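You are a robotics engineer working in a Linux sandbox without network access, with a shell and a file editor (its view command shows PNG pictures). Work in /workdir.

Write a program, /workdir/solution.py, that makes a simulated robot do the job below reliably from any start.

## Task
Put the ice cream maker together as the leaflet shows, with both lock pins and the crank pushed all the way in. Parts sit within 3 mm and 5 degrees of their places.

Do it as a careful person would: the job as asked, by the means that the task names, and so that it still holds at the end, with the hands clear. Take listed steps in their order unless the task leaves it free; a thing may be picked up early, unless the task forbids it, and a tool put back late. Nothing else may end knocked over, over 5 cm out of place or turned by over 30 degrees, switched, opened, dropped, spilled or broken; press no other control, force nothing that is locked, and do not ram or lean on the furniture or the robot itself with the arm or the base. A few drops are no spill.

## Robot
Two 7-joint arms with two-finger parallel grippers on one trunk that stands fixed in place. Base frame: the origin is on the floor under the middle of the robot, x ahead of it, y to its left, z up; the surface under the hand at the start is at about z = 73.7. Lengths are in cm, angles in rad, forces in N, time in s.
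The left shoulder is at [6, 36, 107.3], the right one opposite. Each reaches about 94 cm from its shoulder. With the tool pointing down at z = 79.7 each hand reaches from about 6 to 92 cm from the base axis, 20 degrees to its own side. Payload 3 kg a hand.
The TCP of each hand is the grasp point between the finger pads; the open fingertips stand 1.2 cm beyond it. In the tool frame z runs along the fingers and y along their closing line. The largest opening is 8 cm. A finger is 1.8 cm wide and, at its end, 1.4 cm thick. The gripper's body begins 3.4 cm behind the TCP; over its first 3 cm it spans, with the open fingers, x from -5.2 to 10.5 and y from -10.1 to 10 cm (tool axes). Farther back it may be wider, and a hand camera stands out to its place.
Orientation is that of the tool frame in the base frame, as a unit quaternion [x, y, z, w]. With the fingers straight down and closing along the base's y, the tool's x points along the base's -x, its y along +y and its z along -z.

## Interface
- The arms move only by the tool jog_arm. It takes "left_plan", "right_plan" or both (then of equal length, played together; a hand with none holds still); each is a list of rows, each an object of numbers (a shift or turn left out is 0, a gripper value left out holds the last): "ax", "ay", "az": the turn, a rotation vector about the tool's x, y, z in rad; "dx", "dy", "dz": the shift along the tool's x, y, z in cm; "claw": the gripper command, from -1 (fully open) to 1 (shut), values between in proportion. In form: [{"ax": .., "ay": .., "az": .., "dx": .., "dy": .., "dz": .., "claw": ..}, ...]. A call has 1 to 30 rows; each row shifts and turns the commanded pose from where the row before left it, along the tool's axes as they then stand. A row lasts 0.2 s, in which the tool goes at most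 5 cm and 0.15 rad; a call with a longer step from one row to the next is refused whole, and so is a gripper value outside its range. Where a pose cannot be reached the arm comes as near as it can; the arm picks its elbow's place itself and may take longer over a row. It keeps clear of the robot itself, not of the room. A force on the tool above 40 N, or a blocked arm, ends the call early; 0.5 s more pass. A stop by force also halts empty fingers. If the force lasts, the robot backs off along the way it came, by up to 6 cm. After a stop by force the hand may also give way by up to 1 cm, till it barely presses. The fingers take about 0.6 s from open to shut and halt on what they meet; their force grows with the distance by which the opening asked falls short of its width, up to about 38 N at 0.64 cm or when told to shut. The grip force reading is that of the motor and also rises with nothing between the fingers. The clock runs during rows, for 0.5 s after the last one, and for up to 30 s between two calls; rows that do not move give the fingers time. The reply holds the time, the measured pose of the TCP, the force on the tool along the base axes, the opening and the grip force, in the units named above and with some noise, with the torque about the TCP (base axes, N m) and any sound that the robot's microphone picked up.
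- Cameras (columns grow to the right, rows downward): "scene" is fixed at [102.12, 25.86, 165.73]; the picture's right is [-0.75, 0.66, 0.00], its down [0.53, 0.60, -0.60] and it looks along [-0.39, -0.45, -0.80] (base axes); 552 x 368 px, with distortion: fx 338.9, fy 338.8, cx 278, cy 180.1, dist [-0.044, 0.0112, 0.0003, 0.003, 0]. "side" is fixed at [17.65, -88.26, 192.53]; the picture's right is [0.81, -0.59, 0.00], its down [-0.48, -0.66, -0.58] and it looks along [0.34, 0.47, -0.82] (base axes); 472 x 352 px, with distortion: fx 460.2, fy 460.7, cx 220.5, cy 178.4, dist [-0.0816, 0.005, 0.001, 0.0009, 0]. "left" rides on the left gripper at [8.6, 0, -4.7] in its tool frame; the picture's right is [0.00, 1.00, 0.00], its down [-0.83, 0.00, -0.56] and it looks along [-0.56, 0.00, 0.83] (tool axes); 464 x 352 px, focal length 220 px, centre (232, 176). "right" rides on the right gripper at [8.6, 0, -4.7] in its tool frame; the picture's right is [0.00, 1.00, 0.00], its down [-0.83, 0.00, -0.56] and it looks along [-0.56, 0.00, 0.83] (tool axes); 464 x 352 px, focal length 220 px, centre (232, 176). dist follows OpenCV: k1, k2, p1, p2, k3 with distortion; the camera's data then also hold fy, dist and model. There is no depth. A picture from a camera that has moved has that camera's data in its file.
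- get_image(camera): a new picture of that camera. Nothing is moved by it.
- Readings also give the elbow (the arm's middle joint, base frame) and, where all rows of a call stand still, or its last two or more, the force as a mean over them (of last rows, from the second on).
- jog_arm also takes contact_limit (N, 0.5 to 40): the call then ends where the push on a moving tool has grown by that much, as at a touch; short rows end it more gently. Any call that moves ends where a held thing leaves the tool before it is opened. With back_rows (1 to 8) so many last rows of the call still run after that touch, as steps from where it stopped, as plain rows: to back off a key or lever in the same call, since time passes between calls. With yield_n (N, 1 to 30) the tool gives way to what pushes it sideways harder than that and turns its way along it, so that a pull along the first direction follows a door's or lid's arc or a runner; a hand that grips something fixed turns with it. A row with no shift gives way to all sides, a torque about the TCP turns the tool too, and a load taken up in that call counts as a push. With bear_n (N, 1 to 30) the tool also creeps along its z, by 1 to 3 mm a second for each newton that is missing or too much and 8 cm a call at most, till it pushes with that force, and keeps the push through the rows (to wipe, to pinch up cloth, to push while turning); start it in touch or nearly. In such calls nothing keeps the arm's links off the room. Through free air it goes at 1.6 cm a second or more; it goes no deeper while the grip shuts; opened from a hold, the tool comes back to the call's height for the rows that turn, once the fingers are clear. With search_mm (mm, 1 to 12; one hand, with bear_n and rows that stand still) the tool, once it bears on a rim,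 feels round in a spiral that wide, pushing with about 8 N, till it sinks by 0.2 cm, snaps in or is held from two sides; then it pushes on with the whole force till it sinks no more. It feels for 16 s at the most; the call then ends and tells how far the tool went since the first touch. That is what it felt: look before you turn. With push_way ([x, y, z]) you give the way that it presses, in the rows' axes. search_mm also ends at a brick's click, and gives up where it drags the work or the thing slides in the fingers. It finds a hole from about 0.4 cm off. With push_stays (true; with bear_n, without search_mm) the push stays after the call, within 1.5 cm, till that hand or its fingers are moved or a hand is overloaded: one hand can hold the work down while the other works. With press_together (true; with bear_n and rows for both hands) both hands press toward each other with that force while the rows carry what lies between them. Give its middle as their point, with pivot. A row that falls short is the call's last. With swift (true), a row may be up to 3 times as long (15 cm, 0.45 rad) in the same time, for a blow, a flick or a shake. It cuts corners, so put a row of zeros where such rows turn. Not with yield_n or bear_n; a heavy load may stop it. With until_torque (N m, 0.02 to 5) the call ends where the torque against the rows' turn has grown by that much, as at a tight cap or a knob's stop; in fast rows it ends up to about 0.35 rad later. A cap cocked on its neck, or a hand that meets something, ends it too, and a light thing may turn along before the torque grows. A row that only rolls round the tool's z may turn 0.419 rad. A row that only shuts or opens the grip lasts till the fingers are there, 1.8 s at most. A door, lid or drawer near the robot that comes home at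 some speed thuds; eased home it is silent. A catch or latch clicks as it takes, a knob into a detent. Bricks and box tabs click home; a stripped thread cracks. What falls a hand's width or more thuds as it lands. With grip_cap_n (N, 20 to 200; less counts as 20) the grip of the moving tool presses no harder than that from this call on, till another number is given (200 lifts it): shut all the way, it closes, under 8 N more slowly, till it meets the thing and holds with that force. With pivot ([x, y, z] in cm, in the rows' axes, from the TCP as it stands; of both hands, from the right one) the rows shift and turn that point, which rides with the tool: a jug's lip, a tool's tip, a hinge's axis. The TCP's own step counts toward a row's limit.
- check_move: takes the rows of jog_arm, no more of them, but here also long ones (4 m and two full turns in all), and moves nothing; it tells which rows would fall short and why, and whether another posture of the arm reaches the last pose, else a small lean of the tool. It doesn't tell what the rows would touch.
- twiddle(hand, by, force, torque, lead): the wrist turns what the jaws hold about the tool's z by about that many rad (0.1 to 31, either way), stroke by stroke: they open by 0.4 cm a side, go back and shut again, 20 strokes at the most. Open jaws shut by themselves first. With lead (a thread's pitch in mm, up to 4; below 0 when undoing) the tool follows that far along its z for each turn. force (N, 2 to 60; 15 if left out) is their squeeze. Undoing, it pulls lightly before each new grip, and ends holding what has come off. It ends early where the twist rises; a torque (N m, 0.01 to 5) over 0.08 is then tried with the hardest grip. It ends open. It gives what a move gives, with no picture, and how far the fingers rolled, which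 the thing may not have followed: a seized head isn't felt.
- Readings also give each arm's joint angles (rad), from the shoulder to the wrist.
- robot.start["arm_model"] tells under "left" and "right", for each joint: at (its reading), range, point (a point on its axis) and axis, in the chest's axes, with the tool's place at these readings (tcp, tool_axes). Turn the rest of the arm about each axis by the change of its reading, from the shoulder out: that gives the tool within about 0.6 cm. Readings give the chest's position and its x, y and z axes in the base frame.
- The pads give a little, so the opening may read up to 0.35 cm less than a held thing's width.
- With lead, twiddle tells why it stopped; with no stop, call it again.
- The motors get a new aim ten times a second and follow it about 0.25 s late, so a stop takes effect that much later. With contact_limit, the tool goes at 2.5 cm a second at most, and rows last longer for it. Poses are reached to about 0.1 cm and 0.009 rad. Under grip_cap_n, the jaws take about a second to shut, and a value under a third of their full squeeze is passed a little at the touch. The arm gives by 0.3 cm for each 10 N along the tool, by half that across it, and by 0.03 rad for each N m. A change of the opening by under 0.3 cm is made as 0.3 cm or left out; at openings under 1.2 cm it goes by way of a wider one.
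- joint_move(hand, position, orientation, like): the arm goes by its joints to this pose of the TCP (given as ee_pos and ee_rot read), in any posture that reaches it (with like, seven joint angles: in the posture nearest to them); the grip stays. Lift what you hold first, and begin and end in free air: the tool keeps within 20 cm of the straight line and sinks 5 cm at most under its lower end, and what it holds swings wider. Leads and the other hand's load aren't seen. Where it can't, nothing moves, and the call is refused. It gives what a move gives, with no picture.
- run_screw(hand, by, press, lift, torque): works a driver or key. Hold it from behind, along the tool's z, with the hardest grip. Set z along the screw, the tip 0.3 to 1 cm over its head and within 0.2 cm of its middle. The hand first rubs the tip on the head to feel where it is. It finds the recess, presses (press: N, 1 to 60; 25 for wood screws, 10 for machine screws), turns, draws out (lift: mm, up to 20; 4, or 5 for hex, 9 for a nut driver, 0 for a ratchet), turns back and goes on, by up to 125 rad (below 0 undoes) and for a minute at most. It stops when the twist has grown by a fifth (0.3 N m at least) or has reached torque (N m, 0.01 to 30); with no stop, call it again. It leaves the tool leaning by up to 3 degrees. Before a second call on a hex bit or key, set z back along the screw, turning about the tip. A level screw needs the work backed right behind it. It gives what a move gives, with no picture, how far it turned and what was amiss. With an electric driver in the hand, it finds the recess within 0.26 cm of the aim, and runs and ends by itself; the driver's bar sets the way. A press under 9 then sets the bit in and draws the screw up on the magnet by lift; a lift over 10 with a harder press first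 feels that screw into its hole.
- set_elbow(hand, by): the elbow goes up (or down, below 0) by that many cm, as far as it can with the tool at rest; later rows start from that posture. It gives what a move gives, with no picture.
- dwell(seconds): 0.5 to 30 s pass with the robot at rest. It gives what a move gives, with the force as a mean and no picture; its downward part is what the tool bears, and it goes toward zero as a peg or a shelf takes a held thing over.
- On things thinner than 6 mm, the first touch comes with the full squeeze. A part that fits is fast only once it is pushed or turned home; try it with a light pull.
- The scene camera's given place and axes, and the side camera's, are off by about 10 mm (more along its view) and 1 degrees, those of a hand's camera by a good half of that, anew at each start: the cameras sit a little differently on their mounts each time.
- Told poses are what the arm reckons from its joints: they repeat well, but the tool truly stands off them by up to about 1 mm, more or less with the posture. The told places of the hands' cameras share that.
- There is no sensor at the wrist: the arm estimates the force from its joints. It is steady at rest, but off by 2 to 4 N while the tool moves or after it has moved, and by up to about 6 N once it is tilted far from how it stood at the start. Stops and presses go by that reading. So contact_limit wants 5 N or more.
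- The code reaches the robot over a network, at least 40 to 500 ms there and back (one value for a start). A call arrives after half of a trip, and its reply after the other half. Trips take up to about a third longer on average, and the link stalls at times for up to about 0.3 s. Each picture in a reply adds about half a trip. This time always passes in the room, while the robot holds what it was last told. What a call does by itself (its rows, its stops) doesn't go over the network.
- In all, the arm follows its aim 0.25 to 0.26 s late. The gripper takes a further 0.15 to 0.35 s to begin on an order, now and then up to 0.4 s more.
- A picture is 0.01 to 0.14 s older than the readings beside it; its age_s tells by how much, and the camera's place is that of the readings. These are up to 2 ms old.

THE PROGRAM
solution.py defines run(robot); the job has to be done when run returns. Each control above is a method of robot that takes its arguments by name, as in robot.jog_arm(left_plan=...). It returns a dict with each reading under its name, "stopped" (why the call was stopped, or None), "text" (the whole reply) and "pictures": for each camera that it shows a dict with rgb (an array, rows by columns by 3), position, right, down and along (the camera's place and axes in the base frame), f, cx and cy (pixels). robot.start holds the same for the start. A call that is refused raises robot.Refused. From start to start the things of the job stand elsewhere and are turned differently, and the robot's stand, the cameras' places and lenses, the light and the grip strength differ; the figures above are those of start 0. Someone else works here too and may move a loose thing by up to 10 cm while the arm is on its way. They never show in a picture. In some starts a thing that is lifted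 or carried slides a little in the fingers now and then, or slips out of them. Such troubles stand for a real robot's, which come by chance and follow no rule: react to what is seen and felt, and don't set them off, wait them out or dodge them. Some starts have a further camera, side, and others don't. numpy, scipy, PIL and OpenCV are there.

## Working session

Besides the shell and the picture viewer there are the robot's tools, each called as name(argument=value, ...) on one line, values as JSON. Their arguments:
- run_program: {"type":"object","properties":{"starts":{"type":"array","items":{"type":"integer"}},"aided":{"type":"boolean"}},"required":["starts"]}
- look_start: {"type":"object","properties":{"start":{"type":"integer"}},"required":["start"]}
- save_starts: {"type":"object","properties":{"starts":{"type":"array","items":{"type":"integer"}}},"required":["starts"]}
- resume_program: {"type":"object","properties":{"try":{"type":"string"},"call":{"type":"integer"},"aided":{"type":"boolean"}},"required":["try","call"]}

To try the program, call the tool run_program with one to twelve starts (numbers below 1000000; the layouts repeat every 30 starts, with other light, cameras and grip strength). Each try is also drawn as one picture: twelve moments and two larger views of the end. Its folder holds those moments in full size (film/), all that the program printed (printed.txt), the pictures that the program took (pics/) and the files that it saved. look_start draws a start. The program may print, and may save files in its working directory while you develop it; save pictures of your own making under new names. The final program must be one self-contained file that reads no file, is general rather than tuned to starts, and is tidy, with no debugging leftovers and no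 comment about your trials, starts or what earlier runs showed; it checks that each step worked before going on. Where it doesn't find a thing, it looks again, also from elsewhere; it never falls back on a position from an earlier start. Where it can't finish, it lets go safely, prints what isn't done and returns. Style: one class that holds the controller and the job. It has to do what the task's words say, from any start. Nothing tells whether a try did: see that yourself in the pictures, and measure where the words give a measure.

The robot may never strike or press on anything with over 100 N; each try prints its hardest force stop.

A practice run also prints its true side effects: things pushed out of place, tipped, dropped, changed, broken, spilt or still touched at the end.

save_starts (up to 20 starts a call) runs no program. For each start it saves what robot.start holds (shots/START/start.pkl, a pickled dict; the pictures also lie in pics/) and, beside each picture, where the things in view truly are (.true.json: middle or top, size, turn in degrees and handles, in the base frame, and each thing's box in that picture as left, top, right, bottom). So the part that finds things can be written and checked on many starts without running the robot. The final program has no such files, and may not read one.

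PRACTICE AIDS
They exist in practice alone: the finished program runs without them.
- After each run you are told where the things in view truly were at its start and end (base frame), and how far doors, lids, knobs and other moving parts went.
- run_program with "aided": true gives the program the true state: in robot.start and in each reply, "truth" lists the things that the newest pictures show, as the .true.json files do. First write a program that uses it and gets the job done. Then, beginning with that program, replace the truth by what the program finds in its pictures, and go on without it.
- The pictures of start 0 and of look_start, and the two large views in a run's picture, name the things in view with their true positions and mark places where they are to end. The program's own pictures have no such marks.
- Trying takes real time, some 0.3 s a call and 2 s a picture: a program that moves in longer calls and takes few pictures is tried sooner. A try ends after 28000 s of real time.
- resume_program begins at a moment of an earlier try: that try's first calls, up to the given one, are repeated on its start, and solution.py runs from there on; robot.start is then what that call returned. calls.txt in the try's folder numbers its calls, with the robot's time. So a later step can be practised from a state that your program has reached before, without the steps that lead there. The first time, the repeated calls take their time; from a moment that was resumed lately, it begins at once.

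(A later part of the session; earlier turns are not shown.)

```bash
        along = unit(self.shoulders[hand] - wrist)
        forearm = norm(everything - wrist - ((everything - wrist) @ along).clip(0)[:, None] * along, axis=1)
        half = opening / 2
        fingers = np.array([[(-0.9, 0.9), (half, half + 1.4), (-0.6, 1.2)], [(-1, 1), (half, half + 2.6), (-3.4, -1.4)]])
        near = transform(inv(tool), others[norm(others - tool[:3, 3], axis=1) < 10])
        near[:, 1] = abs(near[:, 1])
        room = min(box_distance(HAND_BOXES, transform(inv(tool), everything)) - 0.3, box_distance(fingers, near) - 0.05,
                   transform(tool, HAND_CORNERS)[:, 2].min() - self.table - 1.2, forearm.min(initial=99) - 7)
        return 0.6 / (room + 0.25) if room > 0 else np.inf

    def rate(self, hand, tools, *room):
        return np.array([cost + self.crowding(hand, tool, *room) if cost < np.inf else cost
                         for tool, cost in zip(tools, self.strain(hand, tools))])

    def reachable(self, hand, *targets):
        """Asks the arm whether it can travel to the first target and go on through the others."""
        start, end = self.raised(hand, self.tool(hand)), self.raised(hand, targets[0])
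        rows = self.rows(hand, self.line(hand, start, end, np.linspace(0.1, 1, 8)) + list(targets))
        return "fall short" not in self.robot.check_move(**{f"{hand}_plan": rows})["text"]

    def cheapest(self, hand, tools, costs):
        """The number of the cheapest pose that the arm says it reaches, or None."""
        return next((i for i in np.argsort(costs)[:10] if costs[i] < np.inf and self.reachable(hand, tools[i])), None)

    def seatings(self, name, in_hand, width):
        """The poses that the part may take in the tub, the tool's pose for each, and its cost."""
        job, tub = STEPS[name], self.poses["tub"]
        seats = [job.seat @ turn(job.way * np.radians(angle)) for angle in job.turns]
        tools = [tub @ seat @ inv(in_hand) for seat in seats]
        others = self.obstacles(name)
        others = others[others[:, 2] > self.table + 6]
        costs = [self.rate(job.hand, [tool], width + 0.8, others, self.cloud(name, tub @ seat))[0]
                 for seat, tool in zip(seats, tools)]
        return seats, tools, np.array(costs)

    def choose_grip(self, name, hand):
        """The grip that is easiest here and at the seat; one that only serves here costs extra."""
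        choices = GRIPS[kind_of(name)]
        tools = [self.poses[name] @ grip.pose for grip in choices]
        others, own = self.obstacles(name), self.cloud(name)
        costs = np.array([grip.cost + self.rate(hand, [tool], grip.opening, others, own)[0]
                          for grip, tool in zip(choices, tools)]) + 25
        for i in np.argsort(costs)[:30]:
            costs[i] -= max(0, 25 - self.seatings(name, inv(choices[i].pose), choices[i].width)[2].min())
        best = self.cheapest(hand, tools, costs)
        return None if best is None else choices[best]

    # ------------------------------------------------------------ looking

    def picture(self, hand):
        return make_view(self.robot.get_image(camera=hand)["pictures"][hand], self.opening(hand), self.corrections[hand])

    def middle(self, name):
        return transform(self.poses[name], SHAPES[kind_of(name)].middle)

    def screens(self, name):
        """The triangles of the other parts, which may hide this one."""
        found = [transform(pose, SHAPES[kind_of(other)].triangles) for other, pose in self.poses.items()
                 if other != name and kind_of(other) != "tray" and not (self.held and other == self.held.name)]
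        return found

    def look_at(self, hand, point, distance=26):
        """Two pictures of a point from the left and the right of the arm's line to it."""
        self.park(OTHER[hand])
        views, bearing = [], heading(point - self.shoulders[hand])
        for aside in (-25, 25):
            tools = [self.raised(hand, looking(point, bearing + aside, slant, distance * farther))
                     for slant, farther in ((25, 1), (35, 1), (42, 1.15), (48, 1.4), (55, 1.8))]
            self.travel(hand, tools[np.argmin(self.strain(hand, tools) + np.arange(5))])
            views.append(self.picture(hand))
        return views

    def refit(self, name, views, spread, starts=None, reach=7):
        """Fits a thing from its last pose or from given ones, and keeps the result if the views confirm it."""
        shape, screens = SHAPES[kind_of(name)], self.screens(name)
        fits = [fit(shape, start, views, shift(*transform(start, shape.middle)), spread, screens, reach)
                for start in ([self.poses[name]] if starts is None else starts)]
        pose, share = max(fits, key=lambda result: result[1], default=(None, 0))
        if share > 0.3:
            self.place(name, pose)
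        return share > 0.3

    def place(self, name, pose):
        """Notes a thing's pose; what sits in the tub goes with it."""
        if name == "tub":
            for part in self.done:
                self.poses[part] = pose @ inv(self.poses["tub"]) @ self.poses[part]
        self.poses[name] = pose

    def seek(self, name, views, low=(35, -80), high=(105, 80)):
        """Searches a patch of the table for a thing, in each way that it may lie."""
        kind = kind_of(name)
        floor = self.table + (0 if kind in ("tub", "tray") else 0.45)
        rivals = [self.cloud(other) for other in self.poses if other != name and (kind_of(other) == "tray") == (kind == "tray")]
        taken = cKDTree(np.concatenate([np.zeros((1, 3)), *rivals]))
        starts = [pose for rest, period in RESTS[kind]
                  for pose in search(SHAPES[kind], shift(z=floor) @ rest, period, views, low, high, 6)
                  if np.mean(taken.query(self.cloud(name, pose))[0] < 0.8) < 0.4]
        return self.refit(name, views, (0.5, 0.5, 0.5, 2, 2, 5), starts, 5)

    def face_label(self, views):
        """Turns the tub's pose end for end if its pale label shows on the wrong side."""
        tub, evidence = self.poses["tub"], 0
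        for view, side in product(views, (1, -1)):
            spots = np.array([(x, y * side, z) for x, y in arc(7.4, range(-110, -69, 5)) for z in (5, 5.8, 6.6, 7.4)])
            facing = (unit(transform(inv(tub), view.pose[:3, 3]) - spots) * unit(spots * [1, 1, 0])).sum(1)
            pixels = project(view, transform(tub, spots))[None]
            red, _, blue = sample(view.smooth, pixels)[0].T
            paleness = ramp(blue / (red + 5), 0.4, 0.7) - 0.5
            evidence += side * (sample(open_mask(view), pixels)[0] * ramp(facing, 0.2, 0.5) * paleness).sum()
        if evidence < 0:
            self.place("tub", tub @ rz(180))

    def locate(self, name, hand):
        """Looks for a thing where it was, then around there, then all over the table."""
        views = self.look_at(hand, self.middle(name), 30 if name == "tub" else 25)
        level = (0.1, 0.3, 0.3) if name == "tub" else (0.3, 2, 2)
        if self.refit(name, views, (0.5, 0.5, *level, 4)):
            return
        if not self.seek(name, views, self.middle(name)[:2] - 15, self.middle(name)[:2] + 15):
            for eye, place in (("left", "tray 1"), ("left", "tub"), ("right", "tub"), ("right", "tray 2")):
                views += self.look_at(eye, self.middle(place), 42)
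            if not self.seek(name, views):
                raise RuntimeError(f"the {name} is nowhere to be seen")
        if name == "tub":
            self.face_label(views)
        if not self.refit(name, self.look_at(hand, self.middle(name)), (0.5, 0.5, *level, 4)):
            raise RuntimeError(f"a closer look does not confirm the {name}")

    def survey(self):
        """Calibrates both hand cameras on a round of views, and finds the table and all things in them."""
        views, spots = [], []
        for hand, side in SIDE.items():
            self.park(OTHER[hand])
            own = []
            for x, y, yaw, slant, distance, roll in ((66, 48, 15, 25, 46, 0), (70, 26, 50, 40, 48, -10),
                                                     (68, 24, -10, 10, 41, 0), (68, 14, -45, 17, 43, 65),
                                                     (72, 14, -75, 42, 50, 10), (74, 14, -15, 52, 47, -15),
                                                     (74, 2, -20, 36, 48, 15)):
                self.travel(hand, looking((x, y * side, self.table), yaw * side, slant, distance, roll * side))
                own.append(self.picture(hand))
            self.corrections[hand], seen = calibrate(own)
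            for view in own:
                view.pose = view.told @ self.corrections[hand]
            views += own
            spots.extend(seen)
        spots, levels = np.array(spots), self.table + np.arange(-5, 5, 0.05)
        votes = sum(np.exp(-((spots[:, 2:] - levels - floor) / 0.2) ** 2).sum(0) for floor in (0, 0.6))
        self.table = levels[votes.argmax()]
        for name in ("tub", "tray 1", "tray 2", "can", "dasher", "cover", "gear", "frame", "crank", "pin 1", "pin 2"):
            if not self.seek(name, views):
                for hand, side in SIDE.items():
                    views += self.look_at(hand, np.array([72, 32 * side, self.table]), 40)
                if not self.seek(name, views):
                    raise RuntimeError(f"the {name} is nowhere to be seen")
            self.table = self.poses["tub"][2, 3]
        self.face_label(views)
        self.poses["tray 1"], self.poses["tray 2"] = sorted((self.poses["tray 1"], self.poses["tray 2"]), key=lambda p: -p[1, 3])
        spots = spots[abs(spots[:, 2] - self.table - 20) < 17]
        spots = spots[cKDTree(self.obstacles("tray 1", "tray 2")).query(spots)[0] > 6]
        self.clutter = spots[cKDTree(spots).query(spots, [12])[0][:, 0] < 3]

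    def see_held(self):
        """Measures how the held part sits in the fingers; gives the picture, with the part as a blind spot."""
        held, view = self.held, self.picture(self.held.hand)
        shape = SHAPES[kind_of(held.name)]

        def fit_from(start):
            return fit(shape, view.tool @ start @ held.pose, [view], view.tool, (0.25, 0.1, 0.25, 1.5, 3, 2))

        pose, share = fit_from(SAME)
        if share < 0.8 * held.share:
            slides = [shift(x, 0, z) @ ry(pitch) for x, z, pitch in product((-0.4, 0, 0.4), (0, 0.5), (-16, -8, 0, 8, 16))]
            pose, share = max(map(fit_from, slides + held.guesses), key=lambda result: result[1])
        held.pose, held.share, held.guesses = inv(view.tool) @ pose, share, []
        view.blind = np.concatenate([view.blind, transform(pose, shape.triangles)])
        return view

    # ------------------------------------------------------------ the tub's place

    def inside_trays(self, spots):
        """How far each spot lies inside the band round the two trays, where the table is sure to be."""
        sides = ConvexHull(np.concatenate([self.cloud("tray 1"), self.cloud("tray 2")])[:, :2]).equations
        return -(spots @ sides[:, :2].T + sides[:, 2]).max(1)

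    def station_costs(self, tubs):
        """What the steps still to do cost the arms with the tub at each of these poses."""
        def best(hand, tools):
            return self.strain(hand, tubs[:, None] @ np.array(tools)).min(1).clip(0, 50)

        costs = [best("right", [STEPS["crank"].seat @ shift(z=-7.5) @ fork for fork in FORKS])]
        for name, job in STEPS.items():
            if name not in self.done and job.braces:
                grip = pointing(90, 20) if name != "crank" else shift(y=-1.75) @ pointing(90, 20)
                costs += [best(job.hand, [shift(*-job.way * back) @ job.seat @ grip]) for back in (0, job.run + 1)]
                costs.append(best(OTHER[job.hand], job.braces))
            elif name not in self.done:
                costs.append(best(job.hand, [shift(z=28) @ pointing(a, p) for a, p in product((0, 180), (-15, 0, 15))]))
        return np.transpose(costs)

    def choose_station(self):
        """A free place and a turn for the tub where both arms work best, with a free straight way to it."""
        here = self.poses["tub"][:2, 3]
        spots = here + np.array(list(product(np.arange(-30, 12, 1.5), np.arange(-21, 22, 1.5))))
        low = cKDTree(self.obstacles("tub", *self.done)[:, :2])
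        way = np.min([low.query(here + k * (spots - here))[0] for k in np.linspace(0, 1, 12)], axis=0)
        free = (self.inside_trays(spots) > 5.5) & (low.query(spots)[0] > 8.5) & (way >= min(7.8, low.query(here)[0] - 0.1))
        for name in STEPS:
            if name not in self.done:
                free &= norm(spots - self.poses[name][:2, 3], axis=1) > 18
        tubs = np.array([shift(*spot, self.table) @ rz(yaw) for spot in [here, *spots[free]] for yaw in range(-110, 31, 10)])
        return tubs[np.argmin(self.station_costs(tubs).sum(1) + 0.05 * norm(tubs[:, :2, 3] - here, axis=1))]

    def slide_tub(self, goal):
        """Slides and turns the tub toward a pose, as far as one hold goes."""
        def way(grip, part):
            tub = self.poses["tub"]
            angle = wrap(heading(goal[:, 0]) - heading(tub[:, 0])) * part
            return [shift(*k * (goal - tub)[:2, 3]) @ tub @ rz(k * angle) @ grip.pose for k in np.linspace(0, 1, 7)]

        holds = GRIPS["tub"]
        if "frame" in self.done:
            holds = grips([STEPS["frame"].seat @ shift(z=4.2) @ pointing(flip) for flip in (0, 180)], 4.1, 7)
        own, others, options = self.cloud("tub"), self.obstacles("tub", "frame"), []
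        for hand, grip, part in product(SIDE, holds, (1, 0.5, 0)):
            tools = way(grip, part)
            cost = self.strain(hand, tools).max() + 20 * (1 - part) + grip.pose[2, 3]
            if cost < np.inf:
                cost += max(self.crowding(hand, tools[0], grip.opening, others, own),
                            *(self.crowding(hand, tool, grip.opening, self.obstacles("tub", *self.done)) for tool in tools))
                options.append((cost, hand, grip, part))
        for cost, hand, grip, part in sorted(options, key=lambda option: option[0])[:12]:
            self.park(OTHER[hand])
            if cost < np.inf and self.reachable(hand, *way(grip, part)):
                break
        else:
            raise RuntimeError("there is no hold to move the tub by")
        self.take_hold("tub", hand, grip)
        tools = way(grip, part)
        path = [pose for a, b in zip(tools, tools[1:]) for pose in self.line(hand, a, b, np.linspace(0.2, 1, 5))]
        self.play(hand, self.rows(hand, path))
        self.place("tub", self.tool(hand) @ inv(grip.pose))
        self.set_fingers(hand, grip.opening)
        self.locate("tub", hand)

    def arrange_tub(self):
        """Brings the tub to where both hands reach all that is left to do."""
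        for _ in range(4):
            goal = self.choose_station()
            now, then = self.station_costs(np.array([self.poses["tub"], goal]))
            if now.max() < then.max() + (4 if self.done else 1):
                return
            self.slide_tub(goal)

    # ------------------------------------------------------------ handling parts

    def take_hold(self, name, hand, grip):
        """Comes near, makes sure that the thing is still there, and shuts the fingers on it."""
        self.park(OTHER[hand])
        self.set_fingers(hand, grip.opening)
        self.travel(hand, self.raised(hand, self.poses[name] @ grip.pose @ shift(z=-5)))
        views = []
        for back in (5, 0):
            views.append(self.picture(hand))
            if not self.refit(name, views[-1:], (0.4, 0.4, 0.08, 0.5, 0.5, 3)):
                raise RuntimeError(f"the {name} is no longer where it was")
            self.move(hand, self.poses[name] @ grip.pose @ shift(z=-max(back, 3.5)), pace=3)
        tool = self.poses[name] @ grip.pose
        self.settle(hand, tool @ shift(z=-3.5))
        if self.feel(hand, (tool - self.tool(hand))[:3, 3], 7):
            if norm((tool - self.tool(hand))[:3, 3]) > 0.5:
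                raise RuntimeError(f"the fingers met something on the way to the {name}")
            self.move(hand, shift(z=0.15) @ self.tool(hand))
        self.set_fingers(hand, 0)
        if not -0.3 - 0.1 * grip.width < self.opening(hand) - grip.width < 0.4 + 0.1 * grip.width:
            self.set_fingers(hand, grip.opening)
            raise RuntimeError(f"the fingers did not get the {name}")

    def pick(self, name):
        for hand in (STEPS[name].hand, OTHER[STEPS[name].hand]):
            self.park(OTHER[hand])
            grip = self.choose_grip(name, hand)
            if grip:
                break
        else:
            raise RuntimeError(f"no hand can get at the {name}")
        self.take_hold(name, hand, grip)
        pose = inv(self.tool(hand)) @ self.poses[name]
        self.held = SimpleNamespace(name=name, hand=hand, pose=pose, width=self.opening(hand), share=0.6, guesses=[])
        if grip.cost:
            centre = transform(pose, 4.1 * UP)
            self.held.guesses = [rx(roll) @ shift(*-centre) for roll in range(-32, 33, 4)]
        self.move(hand, shift(z=3) @ self.tool(hand), pace=1)
        self.move(hand, self.raised(hand, self.tool(hand)), pace=3.5)
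        self.see_held()

    def release(self, back=0 * UP):
        """Opens the fingers a little and draws them off the part."""
        held, self.held = self.held, None
        self.poses[held.name] = self.tool(held.hand) @ held.pose
        self.set_fingers(held.hand, held.width + 1.0)
        self.move(held.hand, shift(*back) @ self.tool(held.hand) @ shift(z=-4), pace=1.5)

    def set_down(self):
        """Stands the held part on a free spot near its hand, to be taken anew."""
        raise RuntimeError("set_down")

    def aim(self, name, seat):
        """Measures the part and the tub in the same pictures, and lines the part up just short of its way in."""
        job, hand = STEPS[name], self.held.hand

        def ready(back):
            return self.poses["tub"] @ shift(*-job.way * (job.run + back)) @ seat @ inv(self.held.pose)

        views = []
        for aside in (-4, 4):
            tool = shift(z=4) @ ready(1.5) @ shift(y=aside)
            tools = [shift(*nearer * unit((self.shoulders[hand] - tool[:3, 3])[:2])) @ tool for nearer in (0, 3, 6)]
            tool = tools[np.argmin(self.strain(hand, tools) + [0, 3, 6])]
            (self.move if views else self.travel)(hand, tool)
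            views.append(self.see_held())
        if not self.refit("tub", views, (0.4, 0.4, 0.1, 0.2, 0.2, 3)):
            raise RuntimeError("the tub is no longer where it was")
        self.move(hand, ready(0.8), pace=2)
        self.see_held()
        self.settle(hand, ready(0.5))

    def short_by(self, name):
        """How far the held part still has to go to its seat."""
        job = STEPS[name]
        return (job.seat - inv(self.poses["tub"]) @ self.tool(self.held.hand) @ self.held.pose)[:3, 3] @ job.way

    def lower_in(self, name, seat):
        hand = self.held.hand
        self.aim(name, seat)
        if self.short_by(name) < 6 or not self.feel(hand, -UP * (self.short_by(name) - 2.5), 8, 0.5):
            self.settle(hand, self.poses["tub"] @ shift(z=self.short_by(name)) @ seat @ inv(self.held.pose))
            self.feel(hand, -UP * (self.short_by(name) + 0.5), 9, 0.2)
        if self.short_by(name) > 0.3:
            self.readings = self.robot.jog_arm(**{f"{hand}_plan": [{"dz": 0.0}] * 10}, bear_n=12, search_mm=5,
                                               push_way=list(-self.tool(hand)[2, :3]))
        if self.short_by(name) > 1.0:
            raise RuntimeError(f"the {name} does not go in")
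        self.release()

    def brace(self, name):
        """Sets the other hand's fingertips behind the tub, in line with the push to come."""
        job = STEPS[name]
        hand = OTHER[job.hand]
        self.locate("tub", hand)
        tools = self.poses["tub"] @ np.array(job.braces)
        best = self.cheapest(hand, tools, self.rate(hand, tools, 0, self.obstacles("tub", name), self.cloud("tub")))
        if best is None:
            raise RuntimeError("the other hand cannot get behind the tub")
        self.set_fingers(hand, 0)
        self.travel(hand, self.poses["tub"] @ shift(*-job.way * 2 + 4 * UP) @ job.braces[best])
        if not self.refit("tub", [self.picture(hand)], (0.3, 0.3, 0.05, 0.1, 0.1, 2)):
            raise RuntimeError("the tub is no longer where it was")
        self.move(hand, self.poses["tub"] @ shift(*-job.way * 1) @ job.braces[best], pace=2)
        self.settle(hand, self.poses["tub"] @ job.braces[best])

    def push_in(self, name, seat):
        job, hand = STEPS[name], self.held.hand
        self.brace(name)
        self.aim(name, seat)
        way, before = self.poses["tub"][:3, :3] @ job.way, self.force(hand)
        self.feel(hand, way * (self.short_by(name) + 1.6), 30, (job.run + 2.4) / 30)
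        self.move(hand, shift(*-way * np.clip(0.03 * (before - self.force(hand)) @ way, 0, 1)) @ self.tool(hand), pace=0.4)
        if self.short_by(name) > job.run - 1.2:
            self.move(hand, shift(*-way * 2.5) @ self.tool(hand), pace=0.5)
            raise RuntimeError(f"the {name} missed its hole")
        self.release()
        self.move(OTHER[hand], shift(*way * 2) @ self.tool(OTHER[hand]), pace=1)

    def seat_error(self, name):
        """How far a part stands from its seat, in cm and in degrees of its axis."""
        job = STEPS[name]
        pose = inv(job.seat) @ inv(self.poses["tub"]) @ self.poses[name]
        centre = job.way * (SHAPES[kind_of(name)].middle @ job.way)
        return norm(transform(pose, centre) - centre), between(pose[:3, :3] @ job.way, job.way)

    def inspect(self, name):
        """Looks at the tub and the part just put there; tells whether it sits in its seat."""
        job = STEPS[name]
        in_tub = inv(self.poses["tub"]) @ self.poses[name]
        self.set_fingers(job.hand, 8) if self.tool(job.hand)[2, 3] > self.table + FREE_HEIGHT else None
        views = self.look_at(job.hand, transform(self.poses["tub"], job.seat[:3, 3] * [0.5, 0.5, 0] + 13 * UP), 22)
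        if not self.refit("tub", views, (0.5, 0.5, 0.1, 0.2, 0.2, 4)):
            raise RuntimeError("the tub is no longer where it was")
        starts = [self.poses["tub"] @ in_tub]
        if name == "crank":
            starts = [self.poses["tub"] @ shift(*in_tub[:3, 3]) @ rx(angle) for angle in range(-96, 97, 6)]
        if not self.refit(name, views, (0.3, 0.3, 0.3, 2, 2, 3), starts):
            return False
        distance, angle = self.seat_error(name)
        return distance < 0.3 and angle < 4

    def hang_crank(self):
        """Leads the crank's handle to the bottom, as the leaflet shows it."""
        job = STEPS["crank"]
        hand, hub = job.hand, self.poses["tub"] @ job.seat
        angle = np.degrees(rotvec(inv(hub) @ self.poses["crank"])[0])
        if abs(angle) < 2.5:
            return
        arcs = [hub @ rx(a) @ shift(z=-7.5) @ rx(-a) for a in np.linspace(angle, 0, 5)]
        tools = arcs[-1] @ np.array(FORKS)
        best = self.cheapest(hand, tools, self.rate(hand, tools, 4, self.obstacles("crank"), self.cloud("crank", hub)))
        if best is None:
            raise RuntimeError("the hand cannot get at the crank's handle")
        self.set_fingers(hand, 4)
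        self.travel(hand, arcs[0] @ FORKS[best] @ shift(z=-4))
        self.feel(hand, (arcs[0] @ FORKS[best] - self.tool(hand))[:3, 3], 7)
        self.set_fingers(hand, 2.4)
        self.move(hand, *(pose @ FORKS[best] for pose in arcs[1:]), pace=0.6)
        self.settle(hand, tools[best])
        self.set_fingers(hand, 4)
        self.move(hand, self.tool(hand) @ shift(z=-4), pace=1.5)
        self.inspect("crank")

    def recover(self):
        """Notes a part that was lost, and lifts both hands clear."""
        held = self.held
        if held and self.opening(held.hand) < held.width / 2:
            pose = self.tool(held.hand) @ held.pose
            self.poses[held.name], self.held = shift(*pose[:2, 3], self.table), None
        for hand in SIDE:
            self.move(hand, self.raised(hand, self.tool(hand)), pace=2)

    def attempt(self, name):
        job = STEPS[name]
        if not self.held:
            self.arrange_tub()
            self.locate(name, job.hand)
            self.pick(name)
        seats, tools, costs = self.seatings(name, self.held.pose, self.held.width)
        best = self.cheapest(job.hand, tools, costs) if self.held.hand == job.hand else None
        if best is None:
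            self.set_down()
            return False
        (self.push_in if job.braces else self.lower_in)(name, seats[best])
        return self.inspect(name)

    def install(self, name):
        for _ in range(3):
            try:
                if self.attempt(name):
                    self.done.append(name)
                    return
            except (RuntimeError, self.robot.Refused) as mishap:
                print(f"{name}: {mishap}")
                self.recover()
        raise RuntimeError(f"the {name} could not be fitted")

    def run(self):
        try:
            self.survey()
            for name in STEPS:
                self.install(name)
            self.hang_crank()
        except (RuntimeError, self.robot.Refused) as mishap:
            print(f"Stopped: {mishap}. Not done: {', '.join(name for name in STEPS if name not in self.done)}")
        for hand in SIDE:
            self.park(hand)


def run(robot):
    Assembler(robot).run()
E
cat > dev/hooks.py <<'E'


# ================= development logging (not part of the final program)
import pickle, time, traceback, sys
np.set_printoptions(suppress=True, precision=2, linewidth=220)
LOG = []; VIEWS = []; FITS = []; STATE = SimpleNamespace(truth=None, n=0, job=None, last={})
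TN = {'ice cream tub': 'tub', 'cream can': 'can', 'dasher': 'dasher', 'can cover': 'cover', 'drive gear': 'gear', 'gear frame': 'frame', 'can tray': 'tray', 'gear tray': 'tray', 'lock pin': 'pin', 'hand crank': 'crank'}
def log(*a): LOG.append(f'[{STATE.n}] ' + ' '.join(map(str, a)))
class Spy:
    def __init__(s, r): s.r = r; s.start = r.start; s.Refused = r.Refused
    def __getattr__(s, k):
        def f(**kw):
            o = getattr(s.r, k)(**kw); STATE.n += 1
            STATE.truth = o.get('truth') or STATE.truth
            extra = [l[:260] for l in o['text'].split('\n') if not l.startswith(('left_', 'right_', 'clock', 'chest', 'left joints allow', 'right joints allow', 'every row'))]
            if k == 'jog_arm':
                h = 'left' if 'left_plan' in kw else 'right'; rows = kw[h + '_plan']
                who = '>'.join(f.name for f in traceback.extract_stack()[-7:-1] if f.name not in ('play', 'w', 'run', 'install', 'attempt'))
                log('   .', h[0], who, len(rows), 't', o['clock'], np.array(o[h + '_ee_pos']), 'F', np.array(o[h + '_wrist_force']).round(), 'w', o[h + '_grip_width'], o[h + '_grip_force'],
                    {a: b for a, b in kw.items() if 'plan' not in a} or '', ('Fo', o[OTHER[h] + '_wrist_force'], o[OTHER[h] + '_ee_pos']) if 'push' in who else '', ('!! ' + ' | '.join(extra)) if extra else '')
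            elif k != 'get_image' and extra: log('   .', k, extra)
            return o
        return f
_mv = make_view
def make_view(picture, opening, correction=SAME):
    v = _mv(picture, opening, correction); v.id = len(VIEWS); v.truth = STATE.truth; v.name = str(STATE.n); VIEWS.append(v); return v
def versus(kind, pose, truth):
    c = transform(pose, SHAPES[kind].middle); ts = [t for t in truth or [] if TN.get(t['name']) == kind]
    if not ts: return f'at {c}'
    t = min(ts, key=lambda t: norm(c - t['centre']))
    return f"err {c - t['centre']} yaw {wrap(heading(pose[:, 0]) - t['yaw']):.1f} tilt {between(pose[:3, 2], UP):.1f}/{t['tilt']}"
_fit = fit
def fit(shape, pose, views, axes, spread, blind=(), reach=8):
    r = _fit(shape, pose, views, axes, spread, blind, reach); k = next(k for k in SHAPES if SHAPES[k] is shape)
    FITS.append(dict(n=STATE.n, kind=k, pose=pose, views=[v.id for v in views], axes=axes, spread=spread, reach=reach, out=r, world=dict(STATE.job.poses), held=STATE.job.held and STATE.job.held.name, by=sys._getframe(1).f_code.co_name)); return r
def hook(name, after=None, before=None):
    f = getattr(Assembler, name)
    def w(s, *a, **kw):
        n = len(FITS)
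        if before: log(before(s, *a))
        r = f(s, *a, **kw)
        if after: log(after(s, r, FITS[n:], *a))
        return r
    setattr(Assembler, name, w)
def fits_line(fs):
    if not fs: return 'no candidates'
    b = max(fs, key=lambda f: f['out'][1])
    return f"{b['kind']} n={len(fs)} v={len(b['views'])} share {b['out'][1]:.2f} moved {norm((b['out'][0] - b['pose'])[:3, 3]):.2f} " + versus(b['kind'], b['out'][0], sum([VIEWS[i].truth or [] for i in b['views'][::-1]], []))
hook('refit', lambda s, r, fs, *a: f"  refit {'ok' if r else 'FAIL'} " + fits_line(fs))
hook('see_held', lambda s, r, fs, *a: '  held ' + fits_line(fs) + f' inhand {s.held.pose[:3, 3]}')
hook('choose_grip', lambda s, r, fs, n, h: f'  grip {n} {h} ' + ('None' if r is None else f'{r.pose[:3, 3]} lean {np.degrees(s.posture(h, s.poses[n] @ r.pose)[0]).round()} roll {s.posture(h, s.poses[n] @ r.pose)[2]:.0f} strain {s.strain(h, s.poses[n] @ r.pose):.1f}'))
hook('slide_tub', before=lambda s, g: f'SLIDE {s.poses["tub"][:2, 3]} {heading(s.poses["tub"][:, 0]):.0f} -> {g[:2, 3]} {heading(g[:, 0]):.0f} {s.station_costs(g[None])[0].round(1)}')
hook('attempt', before=lambda s, n: f'ATTEMPT {n} t={s.readings["clock"]}')
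hook('release', before=lambda s, *a: f'  release short {s.short_by(s.held.name):.2f}')
hook('inspect', lambda s, r, fs, n: f'INSPECT {n} {r} {np.array(s.seat_error(n))} {(inv(STEPS[n].seat) @ inv(s.poses["tub"]) @ s.poses[n])[:3, 3]}')
_print = print
def print(*a): log('PRINT', *a); _print(f'[{STATE.n}]', *a)
def run(robot):
    job = STATE.job = Assembler(Spy(robot)); t = time.process_time()
    try: job.run()
    except Exception: _print(traceback.format_exc()[-900:])
    finally:
        _print('cpu', round(time.process_time() - t), 'pics', len(VIEWS), 'done', len(job.done))
        open('log.txt', 'w').write('\n'.join(LOG) + '\n')
        for v in VIEWS: v.smooth = None; v.blind = v.blind.astype('f4'); v.rgb = cv2.imencode('.png', v.rgb)[1]
        pickle.dump(dict(views=[vars(v) for v in VIEWS], fits=FITS, clutter=job.clutter, table=job.table), open('dump.pkl', 'wb'))
E
cat > dev/build.sh <<'E'
#!/bin/sh
cd /workdir; cat src/[0-9]_*.py "$@" > solution.py; python3 -c "import ast;ast.parse(open('solution.py').read())"; wc -l solution.py
E
chmod +x dev/build.sh; dev/build.sh dev/hooks.py
cat > dev/plan.py <<'E'
from lib import *
class R:
    start=pickle.load(open('/workdir/shots/0/start.pkl','rb')); Refused=KeyError
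    def check_move(s,**k): return {'text':''}
def job_for(s):
    W=tr.layout(s); j=Assembler(R()); j.table=W['tub'][2,3]
    j.poses={{'tray0':'tray 1','tray1':'tray 2','pin0':'pin 1','pin1':'pin 2'}.get(k,k):v for k,v in W.items()}
    return j
if __name__=='__main__':
  for s in map(int,sys.argv[1:]):
    j=job_for(s); t=time.time(); g=j.choose_station()
    out=f'{s} {j.poses["tub"][:2,3]}->{g[:2,3]} {heading(g[:,0]):.0f} max {j.station_costs(g[None]).max():.1f}@{j.station_costs(g[None]).argmax()} |'
    j.poses['tub']=g
    for n,st in STEPS.items():
        gr=j.choose_grip(n,st.hand)
        if gr is None: out+=f' {n}:NONE'
        else:
            T=j.poses[n]@gr.pose; c=j.seatings(n,inv(gr.pose),gr.width)[2]
            out+=f' {n[:3]}:{np.degrees(norm(j.posture(st.hand,T)[0])):.0f}/{j.strain(st.hand,T):.0f}/{c.min():.0f}'
        j.poses[n]=g@st.seat; j.done.append(n)
    print(out,f'{time.time()-t:.0f}s',flush=True)
E
export OMP_NUM_THREADS=1 OPENBLAS_NUM_THREADS=1; (python3 dev/plan.py $(seq 0 14) > tmp/d1.txt 2>&1 &  python3 dev/plan.py $(seq 15 29) > tmp/d2.txt 2>&1; wait); cat tmp/d1.txt tmp/d2.txt; df -h /workdir | tail -1
```

```text
1197 solution.py
0 [ 75.4 -29.1]->[ 60.4 -12.6] -40 max 2.9@8 | can:0/0/2 das:0/0/0 cov:40/12/3 gea:30/5/1 fra:0/0/1 pin:10/0/1 pin:0/0/1 cra:10/0/1 2s
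1 [81.3 16.5]->[66.3 10.5] -50 max 3.7@5 | can:0/0/2 das:0/0/0 cov:0/0/1 gea:0/0/0 fra:30/7/1 pin:10/0/1 pin:0/0/1 cra:20/0/1 2s
2 [ 76.1 -14.1]->[ 64.1 -11.1] -30 max 2.9@8 | can:0/0/2 das:10/0/0 cov:30/6/1 gea:40/7/2 fra:0/0/1 pin:10/0/1 pin:0/0/1 cra:10/0/1 2s
3 [ 79.1 -10.1]->[67.1 -7.1] -40 max 6.8@8 | can:0/0/2 das:10/0/0 cov:30/2/1 gea:40/8/2 fra:0/0/1 pin:10/0/1 pin:0/0/1 cra:0/0/1 2s
4 [81.5 12.7]->[66.5 11.2] -50 max 4.8@5 | can:0/0/2 das:0/0/0 cov:10/1/1 gea:20/0/1 fra:20/2/1 pin:10/0/1 pin:0/0/1 cra:10/0/1 2s
5 [70.5 29.1]->[58.5 26.1] -70 max 9.9@5 | can:0/0/2 das:0/0/0 cov:0/0/1 gea:0/0/0 fra:30/3/1 pin:25/1/2 pin:25/1/4 cra:10/0/1 2s
6 [76.8 13.8]->[63.3  7.8] -40 max 2.0@8 | can:0/0/2 das:0/0/0 cov:0/0/1 gea:10/0/1 fra:20/2/2 pin:10/0/1 pin:0/0/1 cra:10/0/1 2s
7 [79.8 14.1]->[63.3  8.1] -40 max 2.0@8 | can:0/0/2 das:0/0/0 cov:20/1/1 gea:10/1/1 fra:20/1/1 pin:10/0/1 pin:0/0/1 cra:10/0/1 2s
8 [76.9 20.2]->[61.9 15.7] -70 max 2.7@8 | can:0/0/2 das:0/0/0 cov:10/0/1 gea:0/0/0 fra:20/3/1 pin:25/1/2 pin:20/1/2 cra:0/0/1 2s
9 [78.   4.8]->[66.   1.8] -40 max 2.7@8 | can:0/0/2 das:0/0/0 cov:20/1/1 gea:20/1/1 fra:20/3/1 pin:10/0/1 pin:0/0/1 cra:10/0/1 2s
10 [79.3 14.1]->[62.8  6.6] -40 max 1.9@8 | can:0/0/2 das:0/0/0 cov:10/0/1 gea:10/0/1 fra:20/3/3 pin:10/0/1 pin:0/0/1 cra:10/0/1 2s
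11 [77.6 18.4]->[62.6 12.4] -40 max 1.9@8 | can:0/0/2 das:0/0/0 cov:10/0/1 gea:0/0/0 fra:30/7/inf pin:10/0/1 pin:0/0/1 cra:10/0/1 2s
12 [78.7  9.9]->[65.2  3.9] -40 max 2.5@8 | can:0/0/2 das:0/0/0 cov:0/0/1 gea:10/0/1 fra:20/5/1 pin:10/0/1 pin:0/0/1 cra:10/0/1 2s
13 [79.6 -0.3]->[67.6  1.2] -40 max 3.5@8 | can:0/0/2 das:0/0/0 cov:10/0/1 gea:20/1/1 fra:20/2/1 pin:10/0/1 pin:0/0/1 cra:10/0/1 2s
14 [82.9  0.3]->[64.9  1.8] -40 max 2.5@8 | can:0/0/2 das:0/0/0 cov:20/1/1 gea:20/1/1 fra:0/0/1 pin:10/0/1 pin:0/0/1 cra:0/0/1 2s
15 [80.6  0.2]->[64.1  1.7] -40 max 2.5@8 | can:0/0/2 das:0/0/0 cov:10/0/1 gea:10/0/1 fra:20/3/1 pin:10/0/1 pin:0/0/1 cra:0/0/1 2s
16 [77.  17.7]->[60.5 11.7] -40 max 1.8@8 | can:0/0/2 das:0/0/0 cov:0/0/1 gea:0/0/0 fra:20/1/1 pin:25/1/2 pin:0/0/1 cra:10/0/1 2s
17 [81.4  8. ]->[67.9  5. ] -50 max 5.4@8 | can:0/0/2 das:0/0/0 cov:10/0/1 gea:10/0/1 fra:40/10/inf pin 1:NONE pin:0/0/1 cra:10/0/1 2s
18 [78.3 28.2]->[61.8 22.2] -70 max 8.2@5 | can:0/0/2 das:0/0/0 cov:10/0/1 gea:0/0/0 fra:30/2/1 pin:10/0/1 pin:20/0/3 cra:10/0/1 2s
19 [77.7 14.2]->[61.2 12.7] -60 max 2.4@8 | can:0/0/2 das:0/0/0 cov:0/0/1 gea:0/0/0 fra:20/1/1 pin 1:NONE pin:0/0/1 cra:0/0/1 2s
20 [83.5 16.2]->[67.  10.2] -50 max 3.9@5 | can:0/0/2 das:0/0/0 cov:0/0/1 gea:10/1/1 frame:NONE pin:10/0/1 pin:0/0/1 cra:20/1/1 2s
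21 [78.8 -3.3]->[68.3 -4.8] -40 max 7.3@8 | can:0/0/2 das:10/0/0 cov:30/2/1 gea:40/5/2 fra:10/1/1 pin:10/0/1 pin:0/0/1 cra:10/0/1 2s
22 [ 78.1 -10.3]->[66.1 -1.3] -40 max 3.2@8 | can:0/0/2 das:0/0/0 cov:20/1/1 gea:40/6/2 fra:0/0/1 pin:10/0/1 pin:0/0/1 cra:0/0/1 2s
23 [75.8 15.5]->[60.8 11. ] -40 max 1.9@8 | can:0/0/2 das:0/0/0 cov:0/0/1 gea:0/0/0 fra:10/5/2 pin:10/0/1 pin:0/0/1 cra:10/0/1 2s
24 [81.3  7.4]->[66.3  5.9] -50 max 3.6@8 | can:0/0/2 das:0/0/0 cov:20/1/1 gea:20/1/1 fra:10/0/1 pin:10/0/1 pin:0/0/1 cra:10/0/1 2s
25 [ 73.5 -18.7]->[64.5 -9.7] -30 max 2.8@8 | can:0/0/2 das:10/0/0 cov:30/2/1 gea:40/7/2 fra:0/0/1 pin:10/0/1 pin:0/0/1 cra:10/0/1 2s
26 [75.6 -9.5]->[63.6 -3.5] -40 max 2.6@8 | can:0/0/2 das:0/0/0 cov:20/1/1 gea:30/4/1 fra:0/0/1 pin:10/0/1 pin:0/0/1 cra:10/0/1 2s
27 [ 80.6 -10.3]->[64.1 -4.3] -40 max 2.7@8 | can:0/0/2 das:0/0/0 cov:30/6/1 gea:40/5/2 fra:0/0/1 pin:10/0/1 pin:0/0/1 cra:10/0/1 2s
28 [76.8  0.4]->[63.3  6.4] -40 max 2.0@8 | can:0/0/2 das:0/0/0 cov:0/0/1 gea:10/0/1 fra:30/3/2 pin:10/0/1 pin:0/0/1 cra:10/0/1 2s
29 [76.3  3.5]->[62.8  5. ] -40 max 2.0@8 | can:0/0/2 das:0/0/0 cov:0/0/1 gea:0/0/0 fra:0/0/0 pin:10/0/1 pin:0/0/1 cra:0/0/1 2s
/dev/vda        252G  1.8G   80G   3% /
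```

```bash
cd /workdir && ls && wc -l src/* dev/* && cat src/1_geometry.py src/2_shapes.py
```

```text
dev
pics
runs
shots
solution.py
src
start0
tmp
   73 src/1_geometry.py
  117 src/2_shapes.py
  244 src/3_vision.py
  100 src/4_parts.py
  597 src/5_job.py
   44 dev/ba.py
   49 dev/base0.py
   58 dev/base1.py
    2 dev/build.sh
   22 dev/cam.py
   55 dev/dims.py
   87 dev/exp1.py
   77 dev/exp2.py
   35 dev/geo.py
   66 dev/hooks.py
   45 dev/lib.py
   16 dev/mont.py
   21 dev/plan.py
   60 dev/surv.py
   27 dev/tr.py
 1795 total
"""Puts the hand-cranked ice cream maker together with two arms and their hand cameras.

Lengths are in cm, angles in degrees unless they are rotation vectors, and poses are 4 x 4 matrices.
"""
from itertools import combinations, product
from types import SimpleNamespace

import cv2
import numpy as np
from numpy.linalg import inv, norm
from scipy.ndimage import gaussian_filter1d, maximum_filter
from scipy.optimize import least_squares
from scipy.spatial import ConvexHull, cKDTree
from scipy.spatial.transform import Rotation


# ---------------------------------------------------------------- poses

def shift(x=0.0, y=0.0, z=0.0):
    pose = np.eye(4)
    pose[:3, 3] = x, y, z
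    return pose


def turn(vector):
    pose = np.eye(4)
    pose[:3, :3] = cv2.Rodrigues(np.array(vector, float))[0]
    return pose


def rx(angle):
    return turn([np.radians(angle), 0, 0])


def ry(angle):
    return turn([0, np.radians(angle), 0])


def rz(angle):
    return turn([0, 0, np.radians(angle)])


def rotvec(pose):
    return Rotation.from_matrix(pose[:3, :3]).as_rotvec()


def transform(pose, points):
    return np.asarray(points) @ pose[:3, :3].T + pose[:3, 3]


def unit(vectors):
    return vectors / np.maximum(norm(vectors, axis=-1, keepdims=True), 1e-9)


def wrap(angle):
    return (angle + 180) % 360 - 180


def heading(vector):
    return np.degrees(np.arctan2(vector[1], vector[0]))


def between(a, b):
    return np.degrees(np.arctan2(norm(np.cross(a, b)), np.dot(a, b)))


def ramp(value, zero, one):
    return np.clip((value - zero) / (one - zero), 0, 1)


SAME = np.eye(4)
DOWN = ry(180)
UP = np.array([0.0, 0.0, 1.0])


# ---------------------------------------------------------------- shapes of the things

PLAIN, GREEN, RED, PALE, BRASS, STEEL, FOREIGN = range(7)


def solid(outline, profile, colour, pose=SAME):
    """A body made of an outline, scaled and lifted by each (scale, z) of a closed profile."""
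    rings = [[(x * scale, y * scale, z) for x, y in outline] for scale, z in profile]
    return transform(pose, rings), colour


def arc(radius, angles):
    return [(radius * np.cos(a), radius * np.sin(a)) for a in np.radians(angles)]


def lathe(profile, colour, pose=SAME, sides=24):
    return solid(arc(1 + (np.pi / sides) ** 2 / 6, np.arange(sides) * 360 / sides), profile, colour, pose)


def rod(radius, start, end, colour, pose=SAME, bevels=(0.0, 0.0)):
    profile = [(0, start), (radius - bevels[0], start), (radius, start + bevels[0]),
               (radius, end - bevels[1]), (radius - bevels[1], end), (0, end)]
    return lathe(list(dict.fromkeys(profile)), colour, pose, 16)


def prism(outline, start, end, colour, pose=SAME):
    middle = np.mean(outline, axis=0)
    return solid(outline - middle, [(0, start), (1, start), (1, end), (0, end)], colour, pose @ shift(*middle))


def box(xs, ys, zs, colour, pose=SAME):
    return prism([(xs[0], ys[0]), (xs[1], ys[0]), (xs[1], ys[1]), (xs[0], ys[1])], *zs, colour, pose)


def shape_of(solids, spacing):
    """Triangles of the solids, and marks along every edge that may show as a crease or an outline."""
    triangles, colours, marks = [], [], []
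    for a, colour in solids:
        b, d = np.roll(a, -1, 1), np.roll(a, -1, 0)
        c = np.roll(b, -1, 0)
        faces = np.stack([np.stack([a, b, c], 2), np.stack([a, c, d], 2)]).reshape(-1, 3, 3)
        faces = faces[norm(np.cross(faces[:, 1] - faces[:, 0], faces[:, 2] - faces[:, 0]), axis=1) > 1e-6]
        triangles.extend(faces)
        colours.extend([colour] * len(faces))
        normal = unit(np.cross(c - a, d - b))
        for end, other in ((b, np.roll(normal, 1, 0)), (d, np.roll(normal, 1, 1))):
            for p, q, one, two in zip(*(array.reshape(-1, 3) for array in (a, end, normal, other))):
                length = norm(q - p)
                if length > 0.01 and norm(np.cross(one, two)) > 0.02:
                    count = int(np.ceil(length / spacing))
                    marks.extend([*(p + (q - p) * (k + 0.5) / count), *(q - p) / length, *one, *two, length / count]
                                 for k in range(count))
    marks, triangles = np.array(marks), np.array(triangles)
    normals = marks[:, 6:12].reshape(-1, 2, 3)
    middle = (triangles.min((0, 1)) + triangles.max((0, 1))) / 2
    return SimpleNamespace(
        triangles=triangles, colours=np.array(colours), points=marks[:, :3], tangents=marks[:, 3:6],
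        normals=normals, lengths=marks[:, 12], crease=normals.prod(1).sum(1) < 0.8, middle=middle,
        radius=norm(triangles - middle, axis=2).max(),
        cloud=marks[np.unique(np.round(marks[:, :3] / 0.6), axis=0, return_index=True)[1], :3])


def tub_solids():
    """Origin under the middle, the label and the pin holes toward -y, the crank's side toward +x."""
    solids = [lathe([(0, 0), (6.8, 0), (7.78, 12.5), (7.15, 12.9), (6.2, 1.2), (0, 1.2)], PLAIN, sides=36),
              lathe([(7.3, 9.5), (7.6, 9.5), (7.66, 10.3), (7.3, 10.3)], PLAIN, sides=36)]
    for end, x in ((rz(0), 8.1), (rz(180), -8.1)):
        solids += [box((6.9, 9.3), (0.9, 1.75), (12.8, 15.2), GREEN, end),
                   box((6.9, 9.3), (-1.75, -0.9), (12.8, 15.2), GREEN, end),
                   box((9.38, 9.78), (-1.75, 1.75), (12.8, 15.2), GREEN, end),
                   box((7.2, 7.9), (-1.05, 1.05), (9.5, 12.8), GREEN, end),
                   rod(0.47, 1.5, 1.76, GREEN, shift(x, 0, 14.0) @ rx(90))]
    return solids


def dasher_solids():
    """Origin at the foot; the slots of the paddles are drawn as plain patches."""
    solids = [rod(0.41, 0, 14.2, STEEL, bevels=(0.22, 0.22))]
    for side in map(rz, (0, 90, 180, 270)):
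        solids.append(prism([(0, 2.3), (2.9, 2.3), (3.5, 2.9), (3.5, 9.2), (0, 9.2)], -0.15, 0.15, PALE, side @ rx(90)))
        solids += [box((1.1, 2.7), (-0.16, 0.16), (z - 0.52, z + 0.52), PLAIN, side) for z in (3.85, 5.75, 7.65)]
    return solids


def frame_solids():
    """Origin between the feet, the tube toward +x."""
    return [box((-9.3, 9.3), (-0.7, 0.7), (2.4, 3.38), GREEN),
            box((6.9, 9.3), (-0.7, 0.7), (0, 2.4), GREEN), box((-9.3, -6.9), (-0.7, 0.7), (0, 2.4), GREEN),
            lathe([(0, 2.4), (2.08, 2.4), (2.08, 5.1), (1.9, 5.4), (1.3, 5.7), (0, 5.8)], GREEN),
            lathe([(0.7, 0), (1, 0), (1, 8.25), (0.7, 8.25)], GREEN, shift(z=4.4) @ ry(90))]


def crank_solids():
    """Origin where the shaft, which points toward -x, meets the arm, which hangs toward -z."""
    section = [(0.12, -0.75), (0.52, -0.75), (0.64, -0.6), (0.64, 0.6), (0.52, 0.75), (0.12, 0.75), (0, 0.6), (0, -0.6)]
    return [rod(0.5, -8.95, 0.3, STEEL, ry(90), (0.2, 0)), prism(section, -8.22, 0.72, GREEN),
            rod(1.0, 0.75, 6.1, RED, shift(z=-7.5) @ ry(90), (0.28, 0.32))]


SHAPES = {
    "tray": shape_of([solid([(13.25, 15), (-13.25, 15), (-13.25, -15), (13.25, -15)],
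                            [(0, 0), (1, 0), (1, 1.45), (0.96, 1.45), (0.96, 0.6), (0, 0.6)], PLAIN)], 0.8),
    "tub": shape_of(tub_solids(), 0.3),
    "can": shape_of([lathe([(0, 0), (3.97, 0), (4, 10.8), (3.7, 10.8), (3.7, 0.4), (0, 0.4)], PALE, sides=36)], 0.4),
    "dasher": shape_of(dasher_solids(), 0.4),
    "cover": shape_of([lathe([(0.47, 0), (4.44, 0), (4.44, 1.02), (4.28, 1.2), (1.2, 1.2), (1.2, 2.5), (0.47, 2.5)],
                             PALE, sides=36)], 0.3),
    "gear": shape_of([lathe([(0.55, 0), (2.08, 0), (2.08, 1.15), (1.88, 1.15), (1.88, 1.2), (0.55, 1.2)],
                            BRASS, sides=36)], 0.25),
    "frame": shape_of(frame_solids(), 0.35),
    "pin": shape_of([rod(0.8, -1.6, 0, RED, rx(-90), (0.19, 0)), rod(0.3, -0.3, 3.2, STEEL, rx(-90), (0, 0.22))], 0.15),
    "crank": shape_of(crank_solids(), 0.3),
}
FINGER = shape_of([box((-0.95, 0.95), (0, 1.5), (-0.65, 1.1), PLAIN),
                   prism([(0.8, -0.5), (1.8, -3.4), (3.3, -3.4), (1.7, -0.5)], -1.1, 1.1, PLAIN, ry(90) @ rz(90))], 1.0)
```

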